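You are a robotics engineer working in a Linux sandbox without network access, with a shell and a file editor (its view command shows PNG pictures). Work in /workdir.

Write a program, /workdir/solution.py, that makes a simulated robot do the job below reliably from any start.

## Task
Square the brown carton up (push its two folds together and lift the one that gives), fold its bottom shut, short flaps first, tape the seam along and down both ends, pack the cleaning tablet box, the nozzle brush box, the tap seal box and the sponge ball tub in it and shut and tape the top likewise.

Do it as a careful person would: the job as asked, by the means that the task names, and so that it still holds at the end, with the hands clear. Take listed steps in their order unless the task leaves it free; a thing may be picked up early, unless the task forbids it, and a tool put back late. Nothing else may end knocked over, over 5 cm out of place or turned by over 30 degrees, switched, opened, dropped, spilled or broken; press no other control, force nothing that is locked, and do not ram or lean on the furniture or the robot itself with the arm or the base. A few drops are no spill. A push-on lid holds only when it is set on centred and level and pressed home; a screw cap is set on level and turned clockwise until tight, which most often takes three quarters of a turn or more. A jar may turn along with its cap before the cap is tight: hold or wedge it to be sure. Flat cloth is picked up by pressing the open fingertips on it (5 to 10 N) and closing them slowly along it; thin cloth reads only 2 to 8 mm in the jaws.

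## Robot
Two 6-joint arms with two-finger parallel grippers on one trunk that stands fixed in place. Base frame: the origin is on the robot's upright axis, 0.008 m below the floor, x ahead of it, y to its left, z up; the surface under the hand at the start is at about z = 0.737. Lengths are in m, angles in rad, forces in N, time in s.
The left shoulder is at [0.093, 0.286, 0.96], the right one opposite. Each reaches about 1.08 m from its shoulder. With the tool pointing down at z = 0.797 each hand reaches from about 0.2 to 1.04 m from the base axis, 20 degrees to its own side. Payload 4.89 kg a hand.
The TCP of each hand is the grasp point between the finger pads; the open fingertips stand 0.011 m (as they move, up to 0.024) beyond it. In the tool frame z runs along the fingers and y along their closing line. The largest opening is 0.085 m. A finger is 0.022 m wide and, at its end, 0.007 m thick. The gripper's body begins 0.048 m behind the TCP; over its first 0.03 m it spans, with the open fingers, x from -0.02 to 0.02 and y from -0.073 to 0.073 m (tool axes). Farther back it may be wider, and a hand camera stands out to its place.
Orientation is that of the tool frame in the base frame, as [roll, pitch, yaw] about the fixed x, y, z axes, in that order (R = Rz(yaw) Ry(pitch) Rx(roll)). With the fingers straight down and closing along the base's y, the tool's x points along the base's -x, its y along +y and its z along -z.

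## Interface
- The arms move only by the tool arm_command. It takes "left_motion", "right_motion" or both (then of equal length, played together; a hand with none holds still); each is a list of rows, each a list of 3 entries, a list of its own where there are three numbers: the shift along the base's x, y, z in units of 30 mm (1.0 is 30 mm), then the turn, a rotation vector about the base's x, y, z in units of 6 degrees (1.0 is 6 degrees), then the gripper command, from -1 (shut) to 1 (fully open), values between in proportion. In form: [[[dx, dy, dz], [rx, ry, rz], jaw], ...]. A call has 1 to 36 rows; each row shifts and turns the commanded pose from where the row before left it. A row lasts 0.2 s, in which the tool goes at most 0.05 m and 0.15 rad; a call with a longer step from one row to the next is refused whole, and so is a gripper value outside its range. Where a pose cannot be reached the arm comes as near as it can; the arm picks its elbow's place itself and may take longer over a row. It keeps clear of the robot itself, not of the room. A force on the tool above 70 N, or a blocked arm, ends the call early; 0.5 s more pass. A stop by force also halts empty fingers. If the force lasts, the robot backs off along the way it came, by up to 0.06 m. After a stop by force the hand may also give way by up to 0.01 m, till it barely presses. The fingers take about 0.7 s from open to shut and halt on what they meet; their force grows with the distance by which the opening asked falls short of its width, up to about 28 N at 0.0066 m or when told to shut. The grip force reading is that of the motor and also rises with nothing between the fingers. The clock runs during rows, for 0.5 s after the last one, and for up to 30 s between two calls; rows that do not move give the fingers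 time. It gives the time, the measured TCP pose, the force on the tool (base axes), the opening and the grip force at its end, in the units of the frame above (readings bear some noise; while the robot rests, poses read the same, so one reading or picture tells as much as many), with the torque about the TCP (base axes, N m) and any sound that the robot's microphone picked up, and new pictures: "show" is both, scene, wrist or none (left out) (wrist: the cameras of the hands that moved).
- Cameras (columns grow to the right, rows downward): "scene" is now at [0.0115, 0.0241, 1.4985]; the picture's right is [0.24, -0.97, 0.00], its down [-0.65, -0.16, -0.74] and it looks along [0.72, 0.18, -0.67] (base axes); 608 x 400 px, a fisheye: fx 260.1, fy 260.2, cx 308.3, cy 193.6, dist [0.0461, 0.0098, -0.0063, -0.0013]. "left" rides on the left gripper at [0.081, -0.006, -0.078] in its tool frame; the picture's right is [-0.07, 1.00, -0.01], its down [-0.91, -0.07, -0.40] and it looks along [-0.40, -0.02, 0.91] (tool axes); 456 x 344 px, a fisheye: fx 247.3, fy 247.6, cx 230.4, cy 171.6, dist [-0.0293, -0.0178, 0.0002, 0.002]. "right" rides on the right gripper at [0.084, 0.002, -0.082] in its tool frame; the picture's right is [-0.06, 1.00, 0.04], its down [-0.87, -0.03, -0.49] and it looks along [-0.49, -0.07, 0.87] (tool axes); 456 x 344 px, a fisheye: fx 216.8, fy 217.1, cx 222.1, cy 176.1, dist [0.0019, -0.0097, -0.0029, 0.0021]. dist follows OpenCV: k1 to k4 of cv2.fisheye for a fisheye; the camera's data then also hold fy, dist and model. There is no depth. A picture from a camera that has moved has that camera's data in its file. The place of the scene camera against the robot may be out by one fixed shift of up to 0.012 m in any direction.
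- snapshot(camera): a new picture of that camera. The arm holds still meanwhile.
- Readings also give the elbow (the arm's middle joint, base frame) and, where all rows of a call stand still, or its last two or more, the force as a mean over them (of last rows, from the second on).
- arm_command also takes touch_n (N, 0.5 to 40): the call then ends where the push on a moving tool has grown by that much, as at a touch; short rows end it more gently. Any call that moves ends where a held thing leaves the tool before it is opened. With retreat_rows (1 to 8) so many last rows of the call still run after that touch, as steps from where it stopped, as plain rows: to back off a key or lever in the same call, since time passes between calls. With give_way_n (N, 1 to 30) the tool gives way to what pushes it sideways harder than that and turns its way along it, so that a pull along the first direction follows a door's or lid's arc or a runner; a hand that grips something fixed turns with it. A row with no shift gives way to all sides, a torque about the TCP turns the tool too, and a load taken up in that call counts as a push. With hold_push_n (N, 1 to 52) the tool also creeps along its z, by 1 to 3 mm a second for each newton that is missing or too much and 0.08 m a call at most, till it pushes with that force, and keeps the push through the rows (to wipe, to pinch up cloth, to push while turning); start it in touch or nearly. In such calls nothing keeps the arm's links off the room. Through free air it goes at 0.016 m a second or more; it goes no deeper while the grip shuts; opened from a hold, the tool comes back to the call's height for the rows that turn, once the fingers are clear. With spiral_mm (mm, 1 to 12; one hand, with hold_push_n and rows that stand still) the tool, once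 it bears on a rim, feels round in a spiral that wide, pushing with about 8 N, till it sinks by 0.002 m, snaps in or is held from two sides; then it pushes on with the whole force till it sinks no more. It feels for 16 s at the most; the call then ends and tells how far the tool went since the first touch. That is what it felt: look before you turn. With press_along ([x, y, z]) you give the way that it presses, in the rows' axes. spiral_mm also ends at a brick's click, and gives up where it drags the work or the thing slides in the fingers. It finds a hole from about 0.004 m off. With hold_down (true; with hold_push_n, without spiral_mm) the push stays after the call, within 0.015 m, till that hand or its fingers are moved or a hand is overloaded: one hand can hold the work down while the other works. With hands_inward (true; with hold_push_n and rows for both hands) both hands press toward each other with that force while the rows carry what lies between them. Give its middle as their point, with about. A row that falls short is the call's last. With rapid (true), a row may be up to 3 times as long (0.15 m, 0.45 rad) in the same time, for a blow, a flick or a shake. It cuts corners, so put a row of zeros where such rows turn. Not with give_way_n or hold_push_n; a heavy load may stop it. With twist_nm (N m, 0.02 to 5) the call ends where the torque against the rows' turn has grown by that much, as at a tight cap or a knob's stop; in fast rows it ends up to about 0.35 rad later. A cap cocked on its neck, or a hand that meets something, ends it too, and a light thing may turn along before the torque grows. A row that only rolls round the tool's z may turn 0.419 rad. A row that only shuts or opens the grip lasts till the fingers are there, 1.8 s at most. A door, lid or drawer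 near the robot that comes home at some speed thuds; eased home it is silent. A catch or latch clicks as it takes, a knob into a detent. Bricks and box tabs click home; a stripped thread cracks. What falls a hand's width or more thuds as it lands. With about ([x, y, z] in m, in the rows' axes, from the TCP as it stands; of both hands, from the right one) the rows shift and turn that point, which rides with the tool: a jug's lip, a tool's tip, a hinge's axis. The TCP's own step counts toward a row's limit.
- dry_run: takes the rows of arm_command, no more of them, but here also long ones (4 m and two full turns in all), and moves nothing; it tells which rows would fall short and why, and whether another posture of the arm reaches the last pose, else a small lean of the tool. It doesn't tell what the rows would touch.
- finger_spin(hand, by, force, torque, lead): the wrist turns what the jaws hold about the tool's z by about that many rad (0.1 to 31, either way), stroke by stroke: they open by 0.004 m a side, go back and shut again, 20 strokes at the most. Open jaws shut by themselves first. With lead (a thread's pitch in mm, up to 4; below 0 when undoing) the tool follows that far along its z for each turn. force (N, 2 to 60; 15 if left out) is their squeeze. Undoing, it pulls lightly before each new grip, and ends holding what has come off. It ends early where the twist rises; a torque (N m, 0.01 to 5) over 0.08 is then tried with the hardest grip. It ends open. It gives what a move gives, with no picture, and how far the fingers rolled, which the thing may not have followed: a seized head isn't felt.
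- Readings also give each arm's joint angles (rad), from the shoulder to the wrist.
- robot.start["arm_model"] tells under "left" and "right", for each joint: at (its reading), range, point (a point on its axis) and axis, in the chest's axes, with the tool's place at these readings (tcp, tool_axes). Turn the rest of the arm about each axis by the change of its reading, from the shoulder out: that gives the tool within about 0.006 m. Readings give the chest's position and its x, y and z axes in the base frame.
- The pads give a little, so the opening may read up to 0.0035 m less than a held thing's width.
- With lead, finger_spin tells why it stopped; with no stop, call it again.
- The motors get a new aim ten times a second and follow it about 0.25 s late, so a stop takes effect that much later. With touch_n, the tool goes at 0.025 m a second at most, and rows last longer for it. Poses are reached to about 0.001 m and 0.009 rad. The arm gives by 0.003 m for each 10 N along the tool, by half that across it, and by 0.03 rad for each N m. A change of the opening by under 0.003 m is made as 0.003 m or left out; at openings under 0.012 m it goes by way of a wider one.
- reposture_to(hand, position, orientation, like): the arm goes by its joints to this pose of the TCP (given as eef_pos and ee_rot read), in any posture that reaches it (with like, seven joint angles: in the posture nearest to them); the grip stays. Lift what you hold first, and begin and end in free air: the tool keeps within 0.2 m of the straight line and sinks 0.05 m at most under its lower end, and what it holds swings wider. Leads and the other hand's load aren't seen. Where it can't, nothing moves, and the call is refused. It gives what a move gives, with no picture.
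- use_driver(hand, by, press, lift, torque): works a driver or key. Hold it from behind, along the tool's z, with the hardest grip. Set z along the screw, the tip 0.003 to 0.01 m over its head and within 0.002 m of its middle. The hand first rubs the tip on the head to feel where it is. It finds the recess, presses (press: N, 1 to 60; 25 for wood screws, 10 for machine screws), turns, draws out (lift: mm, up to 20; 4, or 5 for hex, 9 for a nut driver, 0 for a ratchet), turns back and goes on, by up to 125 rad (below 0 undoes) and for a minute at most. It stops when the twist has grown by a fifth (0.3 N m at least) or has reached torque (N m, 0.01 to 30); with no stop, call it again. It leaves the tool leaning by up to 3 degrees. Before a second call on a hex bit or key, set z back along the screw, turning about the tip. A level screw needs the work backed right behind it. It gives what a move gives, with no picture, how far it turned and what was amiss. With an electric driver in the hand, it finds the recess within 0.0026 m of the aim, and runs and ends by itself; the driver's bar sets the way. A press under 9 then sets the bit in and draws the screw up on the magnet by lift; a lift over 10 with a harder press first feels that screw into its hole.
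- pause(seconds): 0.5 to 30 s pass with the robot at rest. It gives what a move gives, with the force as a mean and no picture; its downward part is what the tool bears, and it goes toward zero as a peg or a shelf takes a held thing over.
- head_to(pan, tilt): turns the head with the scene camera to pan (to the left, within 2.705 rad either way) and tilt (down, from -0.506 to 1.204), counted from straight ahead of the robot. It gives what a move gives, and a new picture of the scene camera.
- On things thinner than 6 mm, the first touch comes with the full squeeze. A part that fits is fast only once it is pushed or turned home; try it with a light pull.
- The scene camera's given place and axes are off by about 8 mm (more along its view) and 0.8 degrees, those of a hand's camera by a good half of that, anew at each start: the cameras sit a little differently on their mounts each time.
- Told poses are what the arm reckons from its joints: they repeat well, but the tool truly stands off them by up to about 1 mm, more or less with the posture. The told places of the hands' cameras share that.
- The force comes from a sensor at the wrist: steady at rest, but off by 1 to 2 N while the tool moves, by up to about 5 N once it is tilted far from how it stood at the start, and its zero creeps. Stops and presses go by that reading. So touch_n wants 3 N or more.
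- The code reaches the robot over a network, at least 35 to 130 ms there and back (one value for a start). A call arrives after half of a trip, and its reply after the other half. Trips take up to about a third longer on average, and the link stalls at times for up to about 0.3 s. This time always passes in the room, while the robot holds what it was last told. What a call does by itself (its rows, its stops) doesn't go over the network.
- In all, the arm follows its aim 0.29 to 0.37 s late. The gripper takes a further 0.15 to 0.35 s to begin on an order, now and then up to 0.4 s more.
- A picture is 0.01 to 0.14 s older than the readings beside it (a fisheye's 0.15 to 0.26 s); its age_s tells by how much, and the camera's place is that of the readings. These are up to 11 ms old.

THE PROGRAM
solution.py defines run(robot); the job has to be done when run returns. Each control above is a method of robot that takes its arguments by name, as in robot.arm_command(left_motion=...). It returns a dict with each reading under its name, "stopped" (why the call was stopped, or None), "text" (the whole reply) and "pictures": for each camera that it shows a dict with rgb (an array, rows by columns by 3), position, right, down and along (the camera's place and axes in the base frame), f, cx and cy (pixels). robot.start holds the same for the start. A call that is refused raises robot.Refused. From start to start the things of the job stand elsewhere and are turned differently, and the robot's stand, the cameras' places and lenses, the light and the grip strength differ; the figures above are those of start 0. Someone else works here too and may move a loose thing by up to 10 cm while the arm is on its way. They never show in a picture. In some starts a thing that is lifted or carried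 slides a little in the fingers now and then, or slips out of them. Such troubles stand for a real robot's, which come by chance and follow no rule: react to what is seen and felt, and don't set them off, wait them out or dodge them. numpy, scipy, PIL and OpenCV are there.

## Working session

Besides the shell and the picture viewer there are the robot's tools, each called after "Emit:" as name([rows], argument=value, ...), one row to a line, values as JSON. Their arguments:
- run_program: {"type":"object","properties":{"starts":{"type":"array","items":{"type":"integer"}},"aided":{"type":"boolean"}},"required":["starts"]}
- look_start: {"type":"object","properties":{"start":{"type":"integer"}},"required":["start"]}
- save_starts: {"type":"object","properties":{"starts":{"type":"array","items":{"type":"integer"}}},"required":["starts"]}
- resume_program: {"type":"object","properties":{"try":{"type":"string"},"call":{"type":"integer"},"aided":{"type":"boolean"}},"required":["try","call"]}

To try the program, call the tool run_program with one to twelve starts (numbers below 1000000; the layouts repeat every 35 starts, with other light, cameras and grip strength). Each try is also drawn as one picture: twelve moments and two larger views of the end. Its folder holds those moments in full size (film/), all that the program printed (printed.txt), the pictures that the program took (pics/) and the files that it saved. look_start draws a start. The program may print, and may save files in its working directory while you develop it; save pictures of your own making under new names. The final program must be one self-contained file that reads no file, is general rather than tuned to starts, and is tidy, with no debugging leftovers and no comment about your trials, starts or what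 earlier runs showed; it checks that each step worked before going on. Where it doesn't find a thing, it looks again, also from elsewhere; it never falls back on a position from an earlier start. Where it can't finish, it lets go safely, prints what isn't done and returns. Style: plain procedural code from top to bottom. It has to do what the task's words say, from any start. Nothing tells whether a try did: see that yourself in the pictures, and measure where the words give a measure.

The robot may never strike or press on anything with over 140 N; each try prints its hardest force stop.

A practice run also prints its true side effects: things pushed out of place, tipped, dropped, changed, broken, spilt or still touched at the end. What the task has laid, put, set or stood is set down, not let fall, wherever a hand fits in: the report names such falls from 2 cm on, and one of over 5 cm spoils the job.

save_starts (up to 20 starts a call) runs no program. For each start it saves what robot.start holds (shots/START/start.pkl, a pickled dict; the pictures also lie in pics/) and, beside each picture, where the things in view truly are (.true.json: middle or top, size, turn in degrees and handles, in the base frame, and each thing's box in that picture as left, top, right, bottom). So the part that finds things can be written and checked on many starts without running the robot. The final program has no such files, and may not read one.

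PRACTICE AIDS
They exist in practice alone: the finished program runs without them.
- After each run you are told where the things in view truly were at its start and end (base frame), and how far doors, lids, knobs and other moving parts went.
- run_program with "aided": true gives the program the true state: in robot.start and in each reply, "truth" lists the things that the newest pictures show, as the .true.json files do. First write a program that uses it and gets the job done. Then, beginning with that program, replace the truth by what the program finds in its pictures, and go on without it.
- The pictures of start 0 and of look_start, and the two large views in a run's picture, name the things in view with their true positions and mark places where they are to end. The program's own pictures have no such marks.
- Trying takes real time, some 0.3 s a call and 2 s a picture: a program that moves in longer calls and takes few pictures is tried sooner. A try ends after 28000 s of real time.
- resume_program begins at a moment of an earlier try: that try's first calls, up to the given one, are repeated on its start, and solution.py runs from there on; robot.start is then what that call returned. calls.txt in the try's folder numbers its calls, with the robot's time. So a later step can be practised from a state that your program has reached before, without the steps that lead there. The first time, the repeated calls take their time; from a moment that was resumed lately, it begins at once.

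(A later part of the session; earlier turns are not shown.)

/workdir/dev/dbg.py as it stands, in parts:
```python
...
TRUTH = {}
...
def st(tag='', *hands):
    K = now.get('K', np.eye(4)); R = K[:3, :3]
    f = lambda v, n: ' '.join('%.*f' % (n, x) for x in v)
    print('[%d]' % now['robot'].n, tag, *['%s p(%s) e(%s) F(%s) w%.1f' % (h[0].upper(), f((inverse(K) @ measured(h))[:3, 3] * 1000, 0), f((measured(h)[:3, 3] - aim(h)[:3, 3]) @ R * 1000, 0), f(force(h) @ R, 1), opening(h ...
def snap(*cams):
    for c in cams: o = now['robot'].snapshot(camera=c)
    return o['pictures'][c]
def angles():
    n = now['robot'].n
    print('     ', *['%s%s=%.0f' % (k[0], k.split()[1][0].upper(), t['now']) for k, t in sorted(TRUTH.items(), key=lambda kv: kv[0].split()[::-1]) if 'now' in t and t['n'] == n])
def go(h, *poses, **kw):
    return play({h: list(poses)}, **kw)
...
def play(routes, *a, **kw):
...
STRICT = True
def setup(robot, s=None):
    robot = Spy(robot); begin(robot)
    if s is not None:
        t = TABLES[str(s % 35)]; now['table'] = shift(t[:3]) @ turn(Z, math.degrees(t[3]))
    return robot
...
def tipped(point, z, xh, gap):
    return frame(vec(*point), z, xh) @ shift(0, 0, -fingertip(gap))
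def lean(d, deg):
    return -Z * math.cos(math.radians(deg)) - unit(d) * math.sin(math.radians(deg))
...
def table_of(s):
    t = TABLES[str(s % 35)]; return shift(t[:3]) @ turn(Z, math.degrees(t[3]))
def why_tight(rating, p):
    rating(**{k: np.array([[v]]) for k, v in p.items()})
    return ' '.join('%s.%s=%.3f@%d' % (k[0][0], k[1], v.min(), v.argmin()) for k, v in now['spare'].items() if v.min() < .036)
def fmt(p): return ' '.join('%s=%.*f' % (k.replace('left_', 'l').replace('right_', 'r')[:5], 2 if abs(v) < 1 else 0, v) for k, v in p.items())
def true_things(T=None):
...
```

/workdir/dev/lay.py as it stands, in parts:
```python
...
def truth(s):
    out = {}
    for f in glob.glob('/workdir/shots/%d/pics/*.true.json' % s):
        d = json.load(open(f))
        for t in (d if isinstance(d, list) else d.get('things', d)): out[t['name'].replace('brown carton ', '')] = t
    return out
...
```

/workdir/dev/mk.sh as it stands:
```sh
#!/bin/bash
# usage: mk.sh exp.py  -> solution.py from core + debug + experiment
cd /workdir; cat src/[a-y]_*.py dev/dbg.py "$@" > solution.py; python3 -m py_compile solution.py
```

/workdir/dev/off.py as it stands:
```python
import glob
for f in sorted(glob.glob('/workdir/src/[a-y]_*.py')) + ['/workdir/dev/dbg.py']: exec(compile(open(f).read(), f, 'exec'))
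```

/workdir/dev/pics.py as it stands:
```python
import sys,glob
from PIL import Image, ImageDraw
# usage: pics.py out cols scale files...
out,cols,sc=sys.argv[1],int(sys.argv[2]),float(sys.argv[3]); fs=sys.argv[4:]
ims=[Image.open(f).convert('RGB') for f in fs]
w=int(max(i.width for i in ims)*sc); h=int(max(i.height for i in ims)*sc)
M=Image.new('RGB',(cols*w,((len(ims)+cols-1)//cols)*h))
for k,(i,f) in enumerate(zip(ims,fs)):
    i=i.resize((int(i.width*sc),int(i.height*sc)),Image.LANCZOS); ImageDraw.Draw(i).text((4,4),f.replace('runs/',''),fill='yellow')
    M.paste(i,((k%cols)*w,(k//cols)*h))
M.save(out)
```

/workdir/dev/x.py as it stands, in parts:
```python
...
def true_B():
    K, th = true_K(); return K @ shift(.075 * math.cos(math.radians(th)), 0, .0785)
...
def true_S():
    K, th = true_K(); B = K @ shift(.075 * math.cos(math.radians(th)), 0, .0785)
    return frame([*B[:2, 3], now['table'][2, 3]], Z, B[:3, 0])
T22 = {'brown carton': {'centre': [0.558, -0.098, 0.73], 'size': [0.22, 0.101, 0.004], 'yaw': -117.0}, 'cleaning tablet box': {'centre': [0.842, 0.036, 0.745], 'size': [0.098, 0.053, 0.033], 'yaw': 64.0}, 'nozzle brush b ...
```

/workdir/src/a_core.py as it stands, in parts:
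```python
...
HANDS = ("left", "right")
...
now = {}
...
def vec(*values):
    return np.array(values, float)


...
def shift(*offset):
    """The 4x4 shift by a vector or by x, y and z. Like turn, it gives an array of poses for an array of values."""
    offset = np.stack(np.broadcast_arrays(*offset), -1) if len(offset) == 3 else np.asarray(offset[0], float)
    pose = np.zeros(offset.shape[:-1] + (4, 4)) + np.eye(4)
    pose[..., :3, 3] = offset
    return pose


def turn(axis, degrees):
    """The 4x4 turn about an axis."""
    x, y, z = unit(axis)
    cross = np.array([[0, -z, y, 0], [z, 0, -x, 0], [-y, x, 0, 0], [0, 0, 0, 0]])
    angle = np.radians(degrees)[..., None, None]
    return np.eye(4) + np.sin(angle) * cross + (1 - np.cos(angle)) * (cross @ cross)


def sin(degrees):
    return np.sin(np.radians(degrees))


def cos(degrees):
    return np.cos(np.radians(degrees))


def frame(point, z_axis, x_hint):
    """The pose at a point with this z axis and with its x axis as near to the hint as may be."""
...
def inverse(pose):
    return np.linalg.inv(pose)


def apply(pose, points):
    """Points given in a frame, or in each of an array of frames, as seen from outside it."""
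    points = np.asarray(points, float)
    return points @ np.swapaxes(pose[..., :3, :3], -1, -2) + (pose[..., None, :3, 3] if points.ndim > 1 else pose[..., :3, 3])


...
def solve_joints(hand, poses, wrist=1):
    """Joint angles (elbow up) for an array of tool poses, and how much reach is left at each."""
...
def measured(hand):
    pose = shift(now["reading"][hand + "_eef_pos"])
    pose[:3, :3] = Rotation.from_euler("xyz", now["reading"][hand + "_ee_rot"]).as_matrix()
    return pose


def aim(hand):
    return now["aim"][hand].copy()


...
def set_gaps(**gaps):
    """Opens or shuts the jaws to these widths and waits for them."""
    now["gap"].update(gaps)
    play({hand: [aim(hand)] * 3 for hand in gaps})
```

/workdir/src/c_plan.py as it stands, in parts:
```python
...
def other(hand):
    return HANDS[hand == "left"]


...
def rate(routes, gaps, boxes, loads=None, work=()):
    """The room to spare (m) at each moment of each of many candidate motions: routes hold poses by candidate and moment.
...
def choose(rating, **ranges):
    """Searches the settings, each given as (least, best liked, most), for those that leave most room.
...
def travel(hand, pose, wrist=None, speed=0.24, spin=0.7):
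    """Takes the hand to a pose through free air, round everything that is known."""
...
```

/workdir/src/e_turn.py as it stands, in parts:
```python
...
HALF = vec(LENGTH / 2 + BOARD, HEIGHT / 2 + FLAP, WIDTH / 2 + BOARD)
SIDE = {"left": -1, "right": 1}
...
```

```bash
cd /workdir
tail -1 runs/033_start22/calls.txt; cat >> dev/x.py <<'E'
def resume22(robot):
    robot = setup(robot, 22); snap('scene'); TRUTH.update({k: dict(v, n=-1) for k, v in T22.items() if k not in TRUTH})
    S = true_S(); now['things'] = true_things(); now['things']['c'] = (true_B(), -HALF, HALF); now['K'] = S @ shift(0, 0, .1795)
    return robot, now['K']
def LF(F, h, a, r=.058, off=0, ln=25):
    sg = SIDE[h]
    return F @ shift(sg * .008, -sg * (.075 - r * sin(a) + (.0035 + off) * cos(a) + .007), -.0035 + r * cos(a) + (.0035 + off) * sin(a)) @ tipped([0, 0, 0], lean(sg * X, ln), sg * X, 0) @ shift(-.011, 0, 0)
def gun_at(F, x, z, al):
    return F @ shift(x, 0, z) @ turn(Y, al) @ turn(X, 90) @ shift(-.1415, .0505, 0)
def gun_grip(tilt, cam):
    return shift(-.06, -.017, .003) @ turn(Y, -tilt) @ frame(vec(0, 0, 0), -Z, cam * X)
def holder(F, x, y, z, lx, ly, yaw, gap):
    return F @ shift(x, y, z) @ turn(Y, lx) @ turn(X, -ly) @ turn(Z, yaw) @ tipped([0, 0, 0], -Z, X, gap)
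E
cat > dev/e2.py <<'E'
def run(robot):
    robot, F = resume22(robot)
    for h in HANDS: travel(h, shift(0, 0, .05) @ LF(F, h, 0, off=.02))
    def fold(*A, off=0):
        play({h: [LF(F, h, a, off=off) for a in A] for h in HANDS}, speed=.06); snap('scene'); st(A[-1]); angles()
    fold(0, off=.02); fold(0, 15); fold(30, 45); fold(60, 75, 85); fold(90); fold(95); fold(100); robot.pause(seconds=10); fold(90, 75, 60, 45, 30)
    print(inverse(F) @ true_B())
    play({h: [shift(F[:3, 0] * SIDE[h] * .08 + Z * .08) @ aim(h)] for h in HANDS}); snap('left', 'right', 'scene'); angles()
E
dev/mk.sh dev/x.py dev/e2.py
cat > dev/t3.py <<'E'
exec(open('/workdir/dev/off.py').read()); exec(open('/workdir/dev/x.py').read())
import sys; sys.path.insert(0,'dev'); from lay import truth
GB=np.array([(.036,.009,0,.056),(.125,-.04,0,.02),(.09,-.03,0,.025)]+[(x,-.017,0,.018) for x in (-.14,-.11,-.03)])
for s in (22,0,5,13,29,6,11,19):
  T=now['table']=table_of(s); th=true_things(truth(s)); G=th.pop('gun')[0]; th.pop('handle')
  for cam in (1,-1):
    def rating(x,y,yaw,tilt,lx,ly,hy,lx2,hx):
        R={'left':[],'right':[]}
        for top in (.18,.108):
            F=T@shift(x,y,top)@turn(Z,yaw)
            R['left'].append(gun_at(F,vec(.14,.125,.07,.07,-.03,-.125,-.14),vec(-.05,.012,.012,.012,.012,.012,-.05),vec(85,85,80,80,60,45,45))@gun_grip(tilt,cam))
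            k=vec(0,0,0,1,1,1,1)
            R['right'].append(holder(F,-.04+k*hx,.05*k,0,lx+(lx2-lx)*k,ly*k,hy*k+180*HC,.03))
        R={h:np.concatenate(v,1) for h,v in R.items()}
        load=np.c_[apply(inverse(gun_grip(20,cam)),GB[:,:3]),GB[:,3]]
        a=rate({'left':G@shift(0,0,vec(0,.1))@gun_grip(tilt,cam)},{'left':.05},list(th.values())); sp=now['spare']
        b=rate(R,dict(left=.022,right=.03),list(th.values()),loads={'left':load}); now['spare'].update({('pick',k[1]):v for k,v in sp.items()})
        return np.c_[a,b]
    for HC in (1,):
        p,m=choose(rating,x=(.1,.12,.2),y=(.33,.39,.45),yaw=(-110,-90,-50),tilt=(-20,10,50),lx=(-35,-20,0),lx2=(-35,0,35),ly=(0,20,50),hy=(-90,0,90),hx=(-.04,.04,.1))
        print(s,cam,HC,'%.3f'%m,fmt(p),why_tight(rating,p))
E
python3 dev/t3.py
```

```text
69 202.9 s snapshot
22 1 1 0.022 x=0.11 y=0.34 yaw=-103 tilt=-1 lx=-21 lx2=8 ly=47 hy=-24 hx=0.07 l.room=0.023@6 r.room=0.025@3 b.arms=0.022@3 p.reach=0.025@1
22 -1 1 0.020 x=0.10 y=0.33 yaw=-103 tilt=2 lx=-27 lx2=-1 ly=40 hy=-16 hx=-0.04 l.room=0.021@6 l.joints=0.022@1 b.arms=0.020@11
0 1 1 -0.005 x=0.10 y=0.33 yaw=-99 tilt=17 lx=-13 lx2=-8 ly=28 hy=17 hx=0.05 r.reach=0.012@0 r.joints=0.013@0 b.arms=-0.005@2
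0 -1 1 -0.006 x=0.10 y=0.33 yaw=-102 tilt=25 lx=-13 lx2=5 ly=20 hy=8 hx=0.06 l.joints=0.028@0 l.wrist=0.032@7 r.reach=0.011@0 r.joints=0.013@0 r.wrist=0.023@3 b.arms=-0.006@2
5 1 1 -0.002 x=0.20 y=0.35 yaw=-110 tilt=19 lx=-16 lx2=4 ly=25 hy=29 hx=0.02 l.wrist=-0.002@7 r.room=0.029@10 r.reach=0.013@0 r.joints=0.013@0 b.arms=0.006@4
5 -1 1 0.002 x=0.18 y=0.36 yaw=-110 tilt=-2 lx=-15 lx2=-12 ly=31 hy=21 hx=0.06 l.room=0.031@6 l.things=0.032@13 l.joints=0.005@7 l.wrist=0.002@7 r.room=0.027@3 r.reach=0.022@0 b.arms=0.002@2
13 1 1 0.037 x=0.10 y=0.39 yaw=-89 tilt=15 lx=-23 lx2=-25 ly=49 hy=18 hx=-0.03 
13 -1 1 0.029 x=0.10 y=0.42 yaw=-92 tilt=28 lx=-22 lx2=-29 ly=36 hy=-4 hx=-0.01 l.joints=0.034@0 l.wrist=0.031@7 r.joints=0.029@0 b.arms=0.030@1
29 1 1 0.019 x=0.11 y=0.33 yaw=-95 tilt=21 lx=-19 lx2=-33 ly=25 hy=39 hx=0.09 l.wrist=0.029@7 r.room=0.029@3 r.reach=0.025@0 b.arms=0.019@4
29 -1 1 0.012 x=0.11 y=0.33 yaw=-92 tilt=14 lx=-19 lx2=-24 ly=28 hy=31 hx=0.08 l.joints=0.012@1 l.wrist=0.013@7 r.room=0.023@10 r.reach=0.026@0 b.arms=0.014@4
6 1 1 0.005 x=0.10 y=0.41 yaw=-91 tilt=22 lx=-23 lx2=-29 ly=38 hy=9 hx=-0.01 b.arms=0.025@1 p.joints=0.005@0
6 -1 1 0.029 x=0.10 y=0.42 yaw=-93 tilt=27 lx=-21 lx2=-30 ly=36 hy=17 hx=-0.00 l.joints=0.033@0 l.wrist=0.030@7 r.joints=0.029@0 b.arms=0.029@1
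11 1 1 0.032 x=0.11 y=0.39 yaw=-90 tilt=23 lx=-22 lx2=-33 ly=35 hy=11 hx=-0.01 r.joints=0.033@0 b.arms=0.032@1 p.room=0.033@0
11 -1 1 0.028 x=0.10 y=0.39 yaw=-91 tilt=30 lx=-23 lx2=-33 ly=28 hy=12 hx=-0.01 l.joints=0.030@0 l.wrist=0.031@7 r.joints=0.028@0 b.arms=0.030@1
19 1 1 0.020 x=0.10 y=0.38 yaw=-85 tilt=-4 lx=-23 lx2=-23 ly=50 hy=-6 hx=-0.03 l.joints=0.029@7 l.wrist=0.030@7 r.room=0.021@10 r.things=0.021@10 r.reach=0.020@3 r.joints=0.020@3 b.arms=0.022@4
19 -1 1 0.019 x=0.11 y=0.39 yaw=-84 tilt=2 lx=-25 lx2=-20 ly=43 hy=-11 hx=-0.02 l.joints=0.020@1 l.wrist=0.025@7 r.room=0.019@10 r.reach=0.021@3 r.joints=0.035@3 b.arms=0.019@5 p.room=0.019@0
```

Emit:
resume_program(try="033_start22", call=69, aided=true)

```text
start 22: the program ran to its end; ended at 234 s after 24 calls; force stops 0; side effects: none; picture: runs/034_start22/film.png
truly, at the start (base frame, m): brown carton middle [0.558, -0.098, 0.73], turned -117.0 degrees; cleaning tablet box middle [0.842, 0.036, 0.745], turned 64.0 degrees; brown carton inside top [0.518, -0.078, 0.807], turned -117.0 degrees; nozzle brush box middle [0.618, 0.096, 0.742], turned 154.0 degrees; tap seal box middle [0.765, 0.122, 0.742], turned 70.0 degrees; sponge ball tub middle [0.654, 0.258, 0.745], turned -111.0 degrees; brown carton back top flap middle [0.569, -0.272, 0.739], turned to 0.0 degrees (shut 90.0, open 0.0); brown carton front top flap middle [0.637, -0.138, 0.73], turned to 0.0 degrees (shut 90.0, open 0.0); brown carton left top flap middle [0.65, -0.105, 0.737], turned to 0.0 degrees (shut 90.0, open 0.0); brown carton back wall middle [0.49, -0.232, 0.739], turned to 178.0 degrees (shut 90.0, open 0.0); brown carton left wall middle [0.574, -0.067, 0.737], turned to 2.0 degrees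 (shut 90.0, open 0.0); brown carton back bottom flap middle [0.411, -0.192, 0.739], turned to 0.0 degrees (shut 90.0, open 0.0); brown carton front bottom flap middle [0.479, -0.058, 0.73], turned to 0.0 degrees (shut 90.0, open 0.0); brown carton left bottom flap middle [0.498, -0.028, 0.737], turned to 0.0 degrees (shut 90.0, open 0.0); carton leaflet middle [0.908, -0.309, 0.861], turned -123.0 degrees; red tape gun middle [0.48, -0.425, 0.757], turned -30.0 degrees
truly, at the end (base frame, m): brown carton middle [0.451, -0.148, 0.855], turned -119.0 degrees; cleaning tablet box middle [0.842, 0.036, 0.745], turned 64.0 degrees; brown carton inside top [0.518, -0.186, 0.899], turned -119.0 degrees; nozzle brush box middle [0.618, 0.096, 0.742], turned 154.0 degrees; tap seal box middle [0.765, 0.122, 0.742], turned 70.0 degrees; sponge ball tub middle [0.654, 0.258, 0.745], turned -111.0 degrees; brown carton back bottom flap middle [0.557, -0.212, 0.928], turned to 53.2 degrees (shut 90.0, open 0.0); brown carton front bottom flap middle [0.478, -0.163, 0.928], turned to 53.1 degrees (shut 90.0, open 0.0); brown carton left bottom flap middle [0.552, -0.123, 0.903], turned to 88.2 degrees (shut 90.0, open 0.0); brown carton right bottom flap middle [0.482, -0.252, 0.903], turned to 88.2 degrees (shut 90.0, open 0.0); brown carton left wall middle [0.572, -0.09, 0.855], turned to 88.5 degrees (shut 90.0, open 0.0); brown carton right wall middle [0.462, -0.285, 0.855], turned to 88.5 degrees (shut 90.0, open 0.0); brown carton back wall middle [0.583, -0.227, 0.855], turned to 91.5 degrees (shut 90.0, open 0.0); brown carton left top flap middle [0.572, -0.09, 0.77], turned to -0.0 degrees (shut 90.0, open 0.0); brown carton right top flap middle [0.462, -0.285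, 0.77], turned to 0.0 degrees (shut 90.0, open 0.0); brown carton back top flap middle [0.582, -0.226, 0.766], turned to 1.5 degrees (shut 90.0, open 0.0)
truly, parts that move: brown carton back top flap turns from 90 (shut) to 0 (open) degrees: 0 at the start, 0 to 2 on the way, 1.5 at the end; brown carton front top flap turns from 90 (shut) to 0 (open) degrees: 0 at the start, -0.4 to 0.8 on the way, 0.1 at the end; brown carton left top flap turns from 90 (shut) to 0 (open) degrees: 0 at the start, 0 to 0 on the way, -0 at the end; brown carton back wall turns from 90 (shut) to 0 (open) degrees: 178 at the start, 90.2 to 178 on the way, 91.5 at the end; brown carton left wall turns from 90 (shut) to 0 (open) degrees: 2 at the start, 2 to 89.8 on the way, 88.5 at the end; brown carton back bottom flap turns from 90 (shut) to 0 (open) degrees: 0 at the start, 0 to 90.4 on the way, 53.2 at the end; brown carton front bottom flap turns from 90 (shut) to 0 (open) degrees: 0 at the start, 0 to 90.4 on the way, 53.1 at the end; brown carton left bottom flap turns from 90 (shut) to 0 (open) degrees: 0 at the start, 0 to 142.8 on the way, 88.2 at the end
[5] 0 L p(-8 105 81) e(-0 -0 -0) F(0.8 -1.4 -0.3) w0.0 R p(8 -106 81) e(0 -0 -0) F(-0.2 -0.6 1.4) w0.0
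      bB=0 fB=0 lB=87 rB=88 bT=1 fT=1 lT=-0 rT=0 bW=91 lW=89 rW=89
[7] 15 L p(-9 72 80) e(-1 1 -0) F(0.6 5.2 -1.3) w0.0 R p(8 -72 79) e(-0 -2 -1) F(0.9 -6.6 1.2) w0.0
      bB=15 fB=17 lB=87 rB=88 bT=1 fT=1 lT=-0 rT=0 bW=92 lW=88 rW=88
[9] 45 L p(-9 45 68) e(-1 2 1) F(-0.4 5.4 1.2) w0.0 R p(8 -46 66) e(0 -2 -0) F(1.4 -7.1 3.0) w0.0
      bB=40 fB=42 lB=88 rB=88 bT=1 fT=1 lT=-0 rT=0 bW=92 lW=88 rW=88
  [10] model: ['arms 0.008']
[11] 85 L p(-8 25 34) e(0 0 3) F(2.2 1.8 4.4) w0.0 R p(8 -25 33) e(-0 -1 2) F(-0.5 -3.6 6.2) w0.0
      bB=81 fB=82 lB=89 rB=89 bT=1 fT=0 lT=-0 rT=0 bW=91 lW=89 rW=89
  [12] model: ['arms 0.007']
[13] 90 L p(-8 25 30) e(0 1 3) F(3.1 1.5 4.5) w0.0 R p(8 -24 29) e(-0 -0 2) F(0.1 -2.0 6.3) w0.0
      bB=86 fB=86 lB=90 rB=90 bT=2 fT=-0 lT=-0 rT=0 bW=91 lW=89 rW=89
  [14] model: ['arms 0.007']
[15] 95 L p(-8 25 26) e(0 1 4) F(1.8 -0.6 8.1) w0.0 R p(8 -24 25) e(-0 0 4) F(0.1 -1.8 9.4) w0.0
      bB=90 fB=90 lB=90 rB=90 bT=2 fT=-0 lT=-0 rT=0 bW=91 lW=89 rW=89
  [16] model: ['arms 0.007']
[17] 100 L p(-8 25 25) e(0 0 9) F(1.8 -1.9 16.3) w0.0 R p(8 -24 25) e(0 1 8) F(0.1 -1.6 21.9) w0.0
      bB=90 fB=90 lB=91 rB=91 bT=2 fT=-0 lT=-0 rT=0 bW=91 lW=89 rW=89
  [19] model: ['arms 0.007']
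[20] 30 L p(-8 56 75) e(0 0 -1) F(1.9 -0.6 0.1) w0.0 R p(8 -56 75) e(-0 -0 -0) F(0.3 -0.4 1.6) w0.0
      bB=53 fB=53 lB=88 rB=88 bT=2 fT=0 lT=-0 rT=0 bW=92 lW=88 rW=88
[[ 0.9989 -0.     -0.0469 -0.0002]
 [ 0.0469  0.0001  0.9989 -0.0007]
 [ 0.     -1.      0.0001 -0.0527]
 [ 0.      0.      0.      1.    ]]
      bB=53 fB=53 lB=88 rB=88 bT=2 fT=0 lT=-0 rT=0 bW=92 lW=88 rW=88
```

```bash
cd /workdir
cat > dev/t3.py <<'E'
exec(open('/workdir/dev/off.py').read()); exec(open('/workdir/dev/x.py').read())
import sys; sys.path.insert(0,'dev'); from lay import truth
from multiprocessing import Pool
GB=np.array([(.036,.009,0,.056),(.125,-.04,0,.02),(.09,-.03,0,.025)]+[(x,-.017,0,.018) for x in (-.14,-.11,-.03)])
YAWS=range(-180,180,30)
def job(a):
  s,hand=a
  T=now['table']=table_of(s); th=true_things(truth(s)); G=th.pop('gun')[0]; th.pop('handle'); out=[]
  for yaw0 in YAWS:
   res=[]
   for cam in (1,-1):
    def rating(x,y,yaw,tilt,lx,ly,hy0,hy,lx2,hx,side):
        R={'left':[],'right':[]}
        for top in (.18,.108):
            F=T@shift(x,y,top)@turn(Z,yaw)
            R[hand].append(gun_at(F,vec(.14,.07,.07,-.125,-.14),vec(-.05,.012,.012,.012,-.05),vec(85,80,80,48,48))@gun_grip(tilt,cam))
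            k=vec(0,0,1,1,1); sd=np.sign(side)
            R[other(hand)].append(holder(F,-.06+k*hx,.05*k*sd,0,lx+(lx2-lx)*k,ly*k*sd,hy*k+180*(hy0>0),.03))
        R={h:np.concatenate(v,1) for h,v in R.items()}
        load=np.c_[apply(inverse(gun_grip(20,cam)),GB[:,:3]),GB[:,3]]
        return rate(R,dict(left=.025,right=.025),list(th.values()),loads={hand:load})
    p,m=choose(rating,x=(.1,.12,.24),y=(.28,.39,.48),yaw=(yaw0-15,yaw0,yaw0+15),tilt=(-20,10,55),lx=(-40,-20,20),lx2=(-40,0,40),ly=(0,20,55),hy0=(-1,1,1),hy=(-90,0,90),hx=(-.04,.04,.14),side=(-1,1,1))
    res.append(m)
   out.append(max(res))
  return '%2d %s '%(s,hand[0])+' '.join('%4d'%(1000*m) for m in out)
print('     '+' '.join('%4d'%y for y in YAWS))
with Pool(2) as P:
    for r in P.imap(job,[(s,h) for h in HANDS for s in (22,0,5,13,29,19,3)]): print(r)
E
export OMP_NUM_THREADS=1 OPENBLAS_NUM_THREADS=1; time python3 dev/t3.py
```

```text
     -180 -150 -120  -90  -60  -30    0   30   60   90  120  150
22 l -104   36   41   40   19   -8  -43    4    4  -32 -149 -131
 0 l -102   -5   29   26    6  -10  -28  -32    0    0  -75 -158
 5 l   15   22   20    3  -23   42   40   43   32   40   38   -1
13 l -139  -72   41   40   40   18  -37  -57  -45  -37 -108 -209
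29 l  -52  -13   35   34    6    2   38   40   40   40   39  -36
19 l  -58  -12   34   34   20   -1   34   40   40   41   31  -47
 3 l  -98   -5   35   32    8  -10  -24    8   13   21  -55 -139
22 r   -1  -46  -38   15   40   40   41   40   27   12  -18  -19
 0 r -137 -261  -95  -67   41   40   42   41  -47  -76  -75  -82
 5 r  -99 -178 -101  -60   35   30   40   36  -21  -66  -71  -55
13 r  -30  -18  -45  -17   16   34   24   22   16   -8  -35  -13
29 r  -72 -179 -137  -75   28   39   21   29  -15  -93  -91  -75
19 r  -33  -49  -81  -35   10   28   16    0   -4  -22  -84  -30
 3 r -118 -231  -94  -68   38   40   40   40  -65  -73  -71  -80
real	4m1.014s
user	6m55.753s
sys	0m50.488s
```

```bash
cd /workdir
cat >> dev/x.py <<'E'
GB = np.array([(.036, .009, 0, .056), (.125, -.04, 0, .02), (.09, -.03, 0, .025)] + [(x, -.017, 0, .018) for x in (-.14, -.11, -.03)])
E
cat > dev/e3.py <<'E'
def run(robot):
    robot, F = resume22(robot); G = now['things']['gun'][0]; th = [v for k, v in now['things'].items() if k not in ('gun', 'handle', 'c')]
    grip = gun_grip(10, 1); load = np.c_[apply(inverse(grip), GB[:, :3]), GB[:, 3]]
    now['gap'].update(left=.05, right=.07)
    travel('left', shift(F[:3, 0] * -.1 + F[:3, 1] * -.2) @ aim('left'))
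    H = lambda z: holder(F, -.05, 0, z, -20, 0, 0, .07)
    print(solve_joints('right', H(0)[None]))
    travel('right', H(.1)); go('right', H(.05), H(-.003), speed=.06); st('hold', 'right'); snap('right', 'scene'); angles()
    travel('left', G @ shift(0, 0, .08) @ grip); go('left', G @ grip, speed=.1); set_gaps(left=0); st('grip', 'left'); go('left', G @ shift(0, 0, .08) @ grip, speed=.1)
    del now['things']['gun'], now['things']['handle']; now['load']['left'] = load
    travel('left', gun_at(F, .16, -.045, 88) @ grip); st('at'); snap('left', 'right', 'scene'); angles(); print(TRUTH['red tape gun'], gun_at(F, .16, -.045, 88))
E
dev/mk.sh dev/x.py dev/e3.py; tail -1 runs/034_start22/calls.txt
```

```text
93 234.1 s snapshot
```

Emit:
resume_program(try="034_start22", call=93, aided=true)

```text
start 22: the program ran to its end; ended at 275 s after 15 calls; force stops 0; side effects: parcel back bottom is still touched; parcel front bottom is still touched; parcel gun is still touched; picture: runs/035_start22/film.png
truly, at the start (base frame, m): brown carton middle [0.558, -0.098, 0.73], turned -117.0 degrees; cleaning tablet box middle [0.842, 0.036, 0.745], turned 64.0 degrees; brown carton inside top [0.518, -0.078, 0.807], turned -117.0 degrees; nozzle brush box middle [0.618, 0.096, 0.742], turned 154.0 degrees; tap seal box middle [0.765, 0.122, 0.742], turned 70.0 degrees; sponge ball tub middle [0.654, 0.258, 0.745], turned -111.0 degrees; brown carton back top flap middle [0.569, -0.272, 0.739], turned to 0.0 degrees (shut 90.0, open 0.0); brown carton front top flap middle [0.637, -0.138, 0.73], turned to 0.0 degrees (shut 90.0, open 0.0); brown carton left top flap middle [0.65, -0.105, 0.737], turned to 0.0 degrees (shut 90.0, open 0.0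); brown carton back wall middle [0.49, -0.232, 0.739], turned to 178.0 degrees (shut 90.0, open 0.0); brown carton left wall middle [0.574, -0.067, 0.737], turned to 2.0 degrees (shut 90.0, open 0.0); brown carton back bottom flap middle [0.411, -0.192, 0.739], turned to 0.0 degrees (shut 90.0, open 0.0); brown carton front bottom flap middle [0.479, -0.058, 0.73], turned to 0.0 degrees (shut 90.0, open 0.0); brown carton left bottom flap middle [0.498, -0.028, 0.737], turned to 0.0 degrees (shut 90.0, open 0.0); carton leaflet middle [0.908, -0.309, 0.861], turned -123.0 degrees; red tape gun middle [0.48, -0.425, 0.757], turned -30.0 degrees
truly, at the end (base frame, m): brown carton middle [0.451, -0.148, 0.855], turned -119.0 degrees; cleaning tablet box middle [0.842, 0.036, 0.745], turned 64.0 degrees; brown carton inside top [0.518, -0.186, 0.899], turned -119.0 degrees; nozzle brush box middle [0.618, 0.096, 0.742], turned 154.0 degrees; tap seal box middle [0.765, 0.122, 0.742], turned 70.0 degrees; brown carton left bottom flap middle [0.552, -0.123, 0.902], turned to 90.0 degrees (shut 90.0, open 0.0); brown carton front bottom flap middle [0.484, -0.167, 0.905], turned to 90.3 degrees (shut 90.0, open 0.0); brown carton back bottom flap middle [0.55, -0.208, 0.905], turned to 90.3 degrees (shut 90.0, open 0.0); red tape gun middle [0.419, -0.37, 1.003], turned -48.0 degrees; brown carton left wall middle [0.572, -0.09, 0.855], turned to 88.5 degrees (shut 90.0, open 0.0); brown carton back wall middle [0.583, -0.227, 0.855], turned to 91.5 degrees (shut 90.0, open 0.0); brown carton right bottom flap middle [0.482, -0.252, 0.902], turned to 90.0 degrees (shut 90.0, open 0.0); brown carton right wall middle [0.462, -0.285, 0.855], turned to 88.5 degrees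 (shut 90.0, open 0.0); brown carton front top flap middle [0.451, -0.148, 0.766], turned to 0.4 degrees (shut 90.0, open 0.0); brown carton right top flap middle [0.462, -0.285, 0.77], turned to 0.0 degrees (shut 90.0, open 0.0); carton leaflet middle [0.908, -0.309, 0.861], turned -123.0 degrees
truly, parts that move: brown carton back top flap turns from 90 (shut) to 0 (open) degrees: 0 at the start, 0 to 0 on the way, 0 at the end; brown carton front top flap turns from 90 (shut) to 0 (open) degrees: 0 at the start, -0.4 to 0.8 on the way, 0.4 at the end; brown carton left top flap turns from 90 (shut) to 0 (open) degrees: 0 at the start, 0 to 0 on the way, -0 at the end; brown carton back wall turns from 90 (shut) to 0 (open) degrees: 178 at the start, 90.8 to 178 on the way, 91.5 at the end; brown carton left wall turns from 90 (shut) to 0 (open) degrees: 2 at the start, 2 to 89.2 on the way, 88.5 at the end; brown carton back bottom flap turns from 90 (shut) to 0 (open) degrees: 0 at the start, 0 to 90.4 on the way, 90.3 at the end; brown carton front bottom flap turns from 90 (shut) to 0 (open) degrees: 0 at the start, 0 to 90.4 on the way, 90.3 at the end; brown carton left bottom flap turns from 90 (shut) to 0 (open) degrees: 0 at the start, 0 to 90.7 on the way, 90 at the end
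(array([[ 0.3787,  0.4112,  1.615 ,  1.7503,  1.7875, -0.6495]]), array([0.2517]))
[4] hold R p(-56 0 17) e(-0 0 4) F(2.8 0.4 12.6) w72.0
      bB=90 fB=90 lB=90 rB=90 fT=0 lT=-0 rT=0 bW=92 lW=88 rW=88
  [7] model: ['arms -0.001']
  [9] model: ['arms -0.008']
  [10] model: ['arms 0.010']
[10] grip L p(242 24 -147) e(0 -0 0) F(-0.5 -1.0 0.3) w22.1
  [11] model: ['arms -0.008']
  [12] model: ['arms 0.002']
[12] at L p(187 -3 158) e(0 0 0) F(-1.3 0.3 -7.5) w22.1 R p(-56 0 17) e(-0 0 4) F(2.4 0.2 12.4) w72.0
      bB=90 fB=90 lB=90 rB=90 fT=0 rT=0 bW=92 lW=88 rW=88
{'name': 'red tape gun', 'centre': [0.419, -0.37, 1.003], 'size': [0.307, 0.125, 0.058], 'yaw': -48.0, 'tilt': 96, 'foot_top_z': [0.846, 1.161], 'handles': [[0.421, -0.347, 1.096]], 'n': 15} [[-0.0171 -0.4899 -0.8716  0.4163]
 [-0.0304 -0.8711  0.4902 -0.3666]
 [-0.9994  0.0349  0.      1.0057]
 [ 0.      0.      0.      1.    ]]
```

```bash
cd /workdir && d=$(ls -dt runs/* | head -1); python3 dev/pics.py dev/v.png 3 1 $(ls $d/pics/*.png | tail -3); tail -1 $d/calls.txt
```

```text
108 275.2 s snapshot
```

View /workdir/dev/v.png

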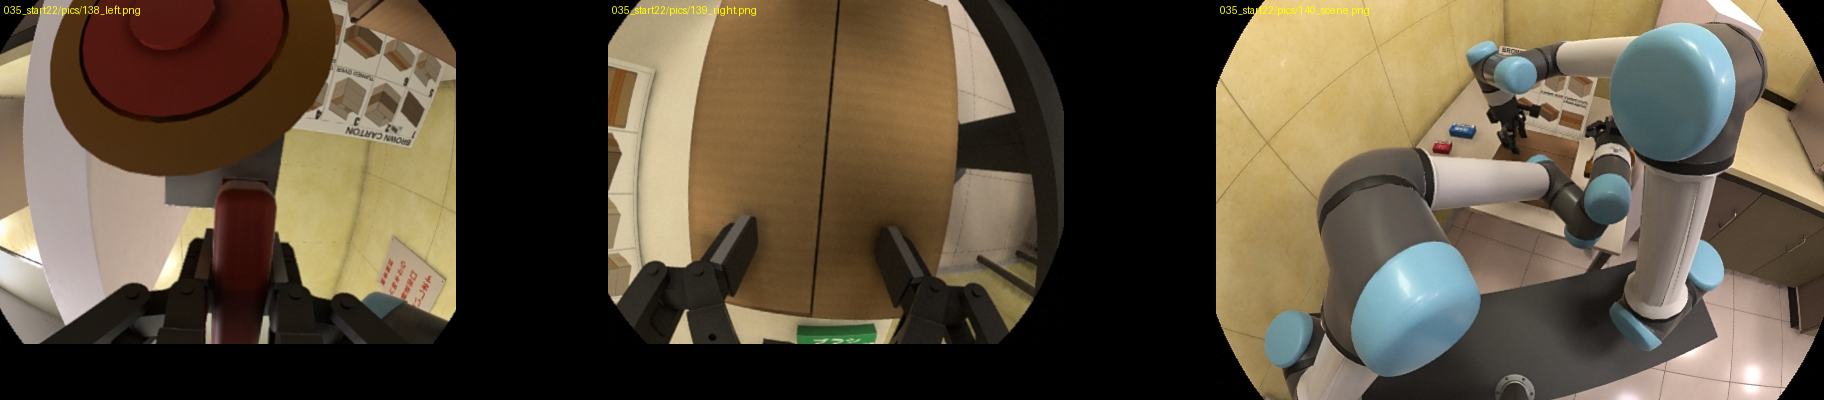

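```bash
cd /workdir
cat > dev/e4.py <<'E'
def run(robot):
    global STRICT; STRICT = False
    robot, F = resume22(robot); grip = gun_grip(15.8, 1); now['gap'].update(left=0, right=.07); now['things'].pop('gun'); now['things'].pop('handle')
    go('right', shift(0, 0, -.002) @ aim('right'))
    def g(*P, speed=.05, **k):
        play(dict(left=[gun_at(F, *p) @ grip for p in P]), speed=speed, **k); snap('scene'); st(P[-1]); t = TRUTH['red tape gun']
        print('      gun', apply(inverse(measured('left') @ inverse(grip)), t['centre']) * 1000, t['tilt'], 'box', (inverse(F) @ true_B())[:3, 3] * 1000)
    arc = lambda x, A, r, al: [(x + rr * cos(a), -.002 + rr * sin(a), al) for a, rr in zip(A, np.linspace(*r, len(A)))]
    g((.135, -.045, 88)); g((.118, -.045, 88)); g((.118, -.01, 88)); g(*arc(.1115, [0, 30, 60, 90], (.009, .012), 88)); g((.06, .01, 80)); snap('right'); angles()
    print([k for k in TRUTH])
    go('right', shift(0, 0, .03) @ aim('right')); snap('right'); angles()
    now['gap']['right'] = 0; now['aim']['right'] = measured('right')
    H = lambda z: holder(F, 0, .058, z + .006, 0, 45, -90, 0)
    go('right', shift(F[:3, 1] * .08) @ aim('right'), H(.03)); go('right', H(-.008), speed=.05); snap('right'); st('side')
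    g((-.02, .01, 60)); snap('right'); g((-.105, .01, 48)); snap('right'); g(*arc(-.1115, [90, 120, 150, 180], (.012, .011), 48)); g((-.1225, -.045, 48)); snap('right')
    for al in (54, 60, 68): g((-.1225, -.045, al))
    g((-.15, -.045, 68)); g((-.19, 0, 68))
E
dev/mk.sh dev/x.py dev/e4.py
```

```text
(no output)
```

Emit:
resume_program(try="035_start22", call=108, aided=true)

```text
start 22: the program ran to its end; ended at 312 s after 39 calls; force stops 1, the hardest at 91 N; side effects: parcel back bottom is still touched; parcel front bottom is still touched; parcel gun is still touched; picture: runs/036_start22/film.png
truly, at the start (base frame, m): brown carton middle [0.558, -0.098, 0.73], turned -117.0 degrees; cleaning tablet box middle [0.842, 0.036, 0.745], turned 64.0 degrees; brown carton inside top [0.518, -0.078, 0.807], turned -117.0 degrees; nozzle brush box middle [0.618, 0.096, 0.742], turned 154.0 degrees; tap seal box middle [0.765, 0.122, 0.742], turned 70.0 degrees; sponge ball tub middle [0.654, 0.258, 0.745], turned -111.0 degrees; brown carton back top flap middle [0.569, -0.272, 0.739], turned to 0.0 degrees (shut 90.0, open 0.0); brown carton front top flap middle [0.637, -0.138, 0.73], turned to 0.0 degrees (shut 90.0, open 0.0); brown carton left top flap middle [0.65, -0.105, 0.737], turned to 0.0 degrees (shut 90.0, open 0.0); brown carton back wall middle [0.49, -0.232, 0.739], turned to 178.0 degrees (shut 90.0, open 0.0); brown carton left wall middle [0.574, -0.067, 0.737], turned to 2.0 degrees (shut 90.0, open 0.0); brown carton back bottom flap middle [0.411, -0.192, 0.739], turned to 0.0 degrees (shut 90.0, open 0.0); brown carton front bottom flap middle [0.479, -0.058, 0.73], turned to 0.0 degrees (shut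 90.0, open 0.0); brown carton left bottom flap middle [0.498, -0.028, 0.737], turned to 0.0 degrees (shut 90.0, open 0.0); carton leaflet middle [0.908, -0.309, 0.861], turned -123.0 degrees; red tape gun middle [0.48, -0.425, 0.757], turned -30.0 degrees
truly, at the end (base frame, m): brown carton middle [0.532, -0.152, 0.855], turned -127.0 degrees; cleaning tablet box middle [0.842, 0.036, 0.745], turned 64.0 degrees; brown carton inside top [0.594, -0.198, 0.899], turned -127.0 degrees; nozzle brush box middle [0.618, 0.096, 0.742], turned 154.0 degrees; tap seal box middle [0.765, 0.122, 0.742], turned 70.0 degrees; sponge ball tub middle [0.654, 0.258, 0.745], turned -111.0 degrees; brown carton back bottom flap middle [0.627, -0.23, 0.927], turned to 54.6 degrees (shut 90.0, open 0.0); brown carton front bottom flap middle [0.557, -0.17, 0.928], turned to 53.1 degrees (shut 90.0, open 0.0); brown carton right bottom flap middle [0.549, -0.26, 0.902], turned to 88.8 degrees (shut 90.0, open 0.0); red tape gun middle [0.601, -0.008, 1.059], turned -148.0 degrees; brown carton left bottom flap middle [0.635, -0.14, 0.902], turned to 88.8 degrees (shut 90.0, open 0.0); brown carton back wall middle [0.652, -0.249, 0.855], turned to 92.6 degrees (shut 90.0, open 0.0); brown carton right wall middle [0.525, -0.29, 0.855], turned to 87.4 degrees (shut 90.0, open 0.0); brown carton left wall middle [0.659, -0.111, 0.855], turned to 87.4 degrees (shut 90.0, open 0.0); brown carton right top flap middle [0.525, -0.29, 0.77], turned to 0.0 degrees (shut 90.0, open 0.0); brown carton front top flap middle [0.532, -0.152, 0.766], turned to -0.8 degrees (shut 90.0, open 0.0)
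truly, parts that move: brown carton back top flap turns from 90 (shut) to 0 (open) degrees: 0 at the start, 0 to 1.6 on the way, 0.2 at the end; brown carton front top flap turns from 90 (shut) to 0 (open) degrees: 0 at the start, -1 to 0.8 on the way, -0.8 at the end; brown carton left top flap turns from 90 (shut) to 0 (open) degrees: 0 at the start, 0 to 0 on the way, -0 at the end; brown carton back wall turns from 90 (shut) to 0 (open) degrees: 178 at the start, 89.3 to 178 on the way, 92.6 at the end; brown carton left wall turns from 90 (shut) to 0 (open) degrees: 2 at the start, 2 to 90.7 on the way, 87.4 at the end; brown carton back bottom flap turns from 90 (shut) to 0 (open) degrees: 0 at the start, 0 to 90.3 on the way, 54.6 at the end; brown carton front bottom flap turns from 90 (shut) to 0 (open) degrees: 0 at the start, 0 to 90.3 on the way, 53.1 at the end; brown carton left bottom flap turns from 90 (shut) to 0 (open) degrees: 0 at the start, 0 to 90.4 on the way, 88.8 at the end
 'back wall', 'right bottom flap', 'left top flap', 'right wall', 'front top flap', 'carton leaflet', 'back top flap', 'right top flap']
  [14] STOP stopped in row 1 (right hand): the held thing left the tool; the commanded pose is now the measured one
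  [14] ['the right forearm leant on something, up to 41 N', 'heard: rip']
      bB=62 fB=62 lB=88 rB=88 fT=1 lT=-0 rT=0 bW=90 lW=90 rW=90
  [16] ['the right forearm leant on something, up to 17 N']
  [17] STOP stopped in row 4 (right hand): the force on the tool passed its limit at 91 N (the readings are from after the stop); the commanded pose is now the measured one
[18] side L p(83 -6 212) e(0 0 0) F(-1.0 -1.0 -6.1) w22.1 R p(0 77 51) e(0 0 0) F(1.9 -0.8 7.1) w0.0
[20] (-0.02, 0.01, 60) L p(-92 -4 201) e(-0 -1 0) F(-1.4 -0.7 -7.0) w22.1 R p(0 77 51) e(0 0 0) F(1.6 -0.6 8.7) w0.0
      gun [-1.6053  1.002  13.2649] 80 box [-25.1787  71.7657 -53.0519]
[23] (-0.105, 0.01, 48) L p(-215 -4 182) e(-1 -1 -0) F(-0.9 -0.4 -6.3) w22.1 R p(0 77 51) e(0 0 0) F(1.5 -0.4 8.3) w0.0
      gun [-1.2931  0.1726 13.1434] 82 box [-25.1787  71.7657 -53.0519]
[26] (np.float64(-0.1225), np.float64(-0.0019999999999999987), 48) L p(-233 -3 170) e(-1 -0 0) F(-1.5 0.3 -5.7) w22.1 R p(0 77 51) e(0 0 0) F(1.2 -0.7 8.4) w0.0
      gun [-1.4859  0.6345 13.2803] 82 box [-25.1787  71.7657 -53.0519]
[28] (-0.1225, -0.045, 48) L p(-233 -4 127) e(-1 -1 -1) F(-1.1 -0.3 -6.4) w22.1 R p(0 77 51) e(0 0 0) F(1.3 -0.5 8.5) w0.0
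      gun [-0.9971  0.73   13.1709] 82 box [-25.1787  71.7657 -53.0519]
[31] (-0.1225, -0.045, 54) L p(-214 -4 137) e(-1 -1 -0) F(-2.3 -0.7 -7.6) w22.1 R p(0 77 51) e(0 0 0) F(0.9 -0.5 8.1) w0.0
      gun [-1.4943  0.544  12.9532] 81 box [-25.1787  71.7657 -53.0519]
[33] (-0.1225, -0.045, 60) L p(-195 -4 146) e(-1 -1 -0) F(-1.3 -1.2 -6.9) w22.1 R p(0 77 51) e(0 0 0) F(1.0 -0.3 8.2) w0.0
      gun [-1.5745  1.1093 13.745 ] 80 box [-25.1787  71.7657 -53.0519]
[35] (-0.1225, -0.045, 68) L p(-168 -4 154) e(-1 -1 -1) F(-1.3 -0.4 -6.5) w22.1 R p(0 77 51) e(0 0 0) F(0.8 -0.4 8.5) w0.0
      gun [-1.9208  0.9766 13.6093] 79 box [-25.1787  71.7657 -53.0519]
[37] (-0.15, -0.045, 68) L p(-195 -3 154) e(-1 -0 -0) F(-1.1 -0.1 -6.4) w22.1 R p(0 77 51) e(0 0 0) F(1.7 -0.5 8.5) w0.0
      gun [-1.2793  1.229  13.7493] 79 box [-25.1787  71.7657 -53.0519]
[39] (-0.19, 0, 68) L p(-236 -3 199) e(-1 -0 -1) F(-0.7 -0.5 -7.5) w22.1 R p(0 77 51) e(0 0 0) F(1.3 -0.5 8.5) w0.0
      gun [-1.8552  0.8684 13.8813] 79 box [-25.1787  71.7657 -53.0519]
```

```bash
cd /workdir && d=$(ls -dt runs/* | head -1); python3 dev/pics.py dev/v.png 4 0.8 $(ls $d/pics/*right.png | tail -6) $(ls $d/pics/*scene.png | tail -1) $(ls $d/pics/*scene.png | tail -7 | head -1); tail -1 $d/calls.txt; head -22 $d/printed.txt
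```

```text
147 311.6 s snapshot
[4] (0.135, -0.045, 88) L p(161 -3 157) e(-0 -0 -1) F(-1.4 -0.3 -6.5) w22.1 R p(-56 0 17) e(0 0 2) F(2.2 -0.3 16.8) w71.7
      gun [3.225  1.252  3.3996] 90 box [ -0.063    0.5024 -52.8636]
[6] (0.118, -0.045, 88) L p(146 -3 158) e(2 -0 1) F(2.6 0.4 -7.0) w22.1 R p(-56 0 17) e(-0 0 2) F(2.7 -0.5 16.9) w71.7
      gun [3.0218 1.2543 3.04  ] 90 box [ -0.057    0.4075 -52.8764]
[8] (0.118, -0.01, 88) L p(146 -3 192) e(1 0 -1) F(2.1 0.0 -7.6) w22.1 R p(-56 0 17) e(-0 0 2) F(1.7 -0.5 16.6) w71.7
      gun [3.2004 1.3377 2.2379] 90 box [ -0.1157   0.5226 -52.5826]
  [9] ['the right forearm leant on something, up to 9 N', 'heard: rip']
[10] (np.float64(0.1115), np.float64(0.01), 88) L p(142 -3 211) e(4 -0 -2) F(11.9 0.9 -9.6) w22.1 R p(-56 0 17) e(-0 -0 2) F(2.5 -0.3 16.3) w71.7
      gun [2.8844 1.5317 2.8271] 90 box [ -0.063    0.5024 -52.8636]
  [11] model: ['arms 0.012']
  [11] ['left hand out of reach, approached as far as the arm can: row 7 (row 7: the arm would meet the other arm; short by 0.005 m and 0.0 rad)', 'the right forearm leant on something, up to 49 N', 'heard: snap']
[12] (0.06, 0.01, 80) L p(87 -5 205) e(0 0 0) F(39.6 -0.9 -20.0) w42.8 R p(-59 0 16) e(0 0 0) F(-3.0 0.8 11.9) w72.0
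      gun [ -7.2784 -32.0684   5.8346] 84 box [-47.0324  -0.653  -52.7863]
      bB=90 fB=90 lB=90 rB=90 fT=1 lT=-0 rT=0 bW=89 lW=91 rW=91
['brown carton', 'cleaning tablet box', 'inside', 'nozzle brush box', 'tap seal box', 'sponge ball tub', 'left bottom flap', 'front bottom flap', 'back bottom flap', 'red tape gun', 'left wall', 'back wall', 'right bottom flap', 'left top flap', 'right wall', 'front top flap', 'carton leaflet', 'back top flap', 'right top flap']
  [14] STOP stopped in row 1 (right hand): the held thing left the tool; the commanded pose is now the measured one
  [14] ['the right forearm leant on something, up to 41 N', 'heard: rip']
      bB=62 fB=62 lB=88 rB=88 fT=1 lT=-0 rT=0 bW=90 lW=90 rW=90
  [16] ['the right forearm leant on something, up to 17 N']
  [17] STOP stopped in row 4 (right hand): the force on the tool passed its limit at 91 N (the readings are from after the stop); the commanded pose is now the measured one
[18] side L p(83 -6 212) e(0 0 0) F(-1.0 -1.0 -6.1) w22.1 R p(0 77 51) e(0 0 0) F(1.9 -0.8 7.1) w0.0
[20] (-0.02, 0.01, 60) L p(-92 -4 201) e(-0 -1 0) F(-1.4 -0.7 -7.0) w22.1 R p(0 77 51) e(0 0 0) F(1.6 -0.6 8.7) w0.0
```

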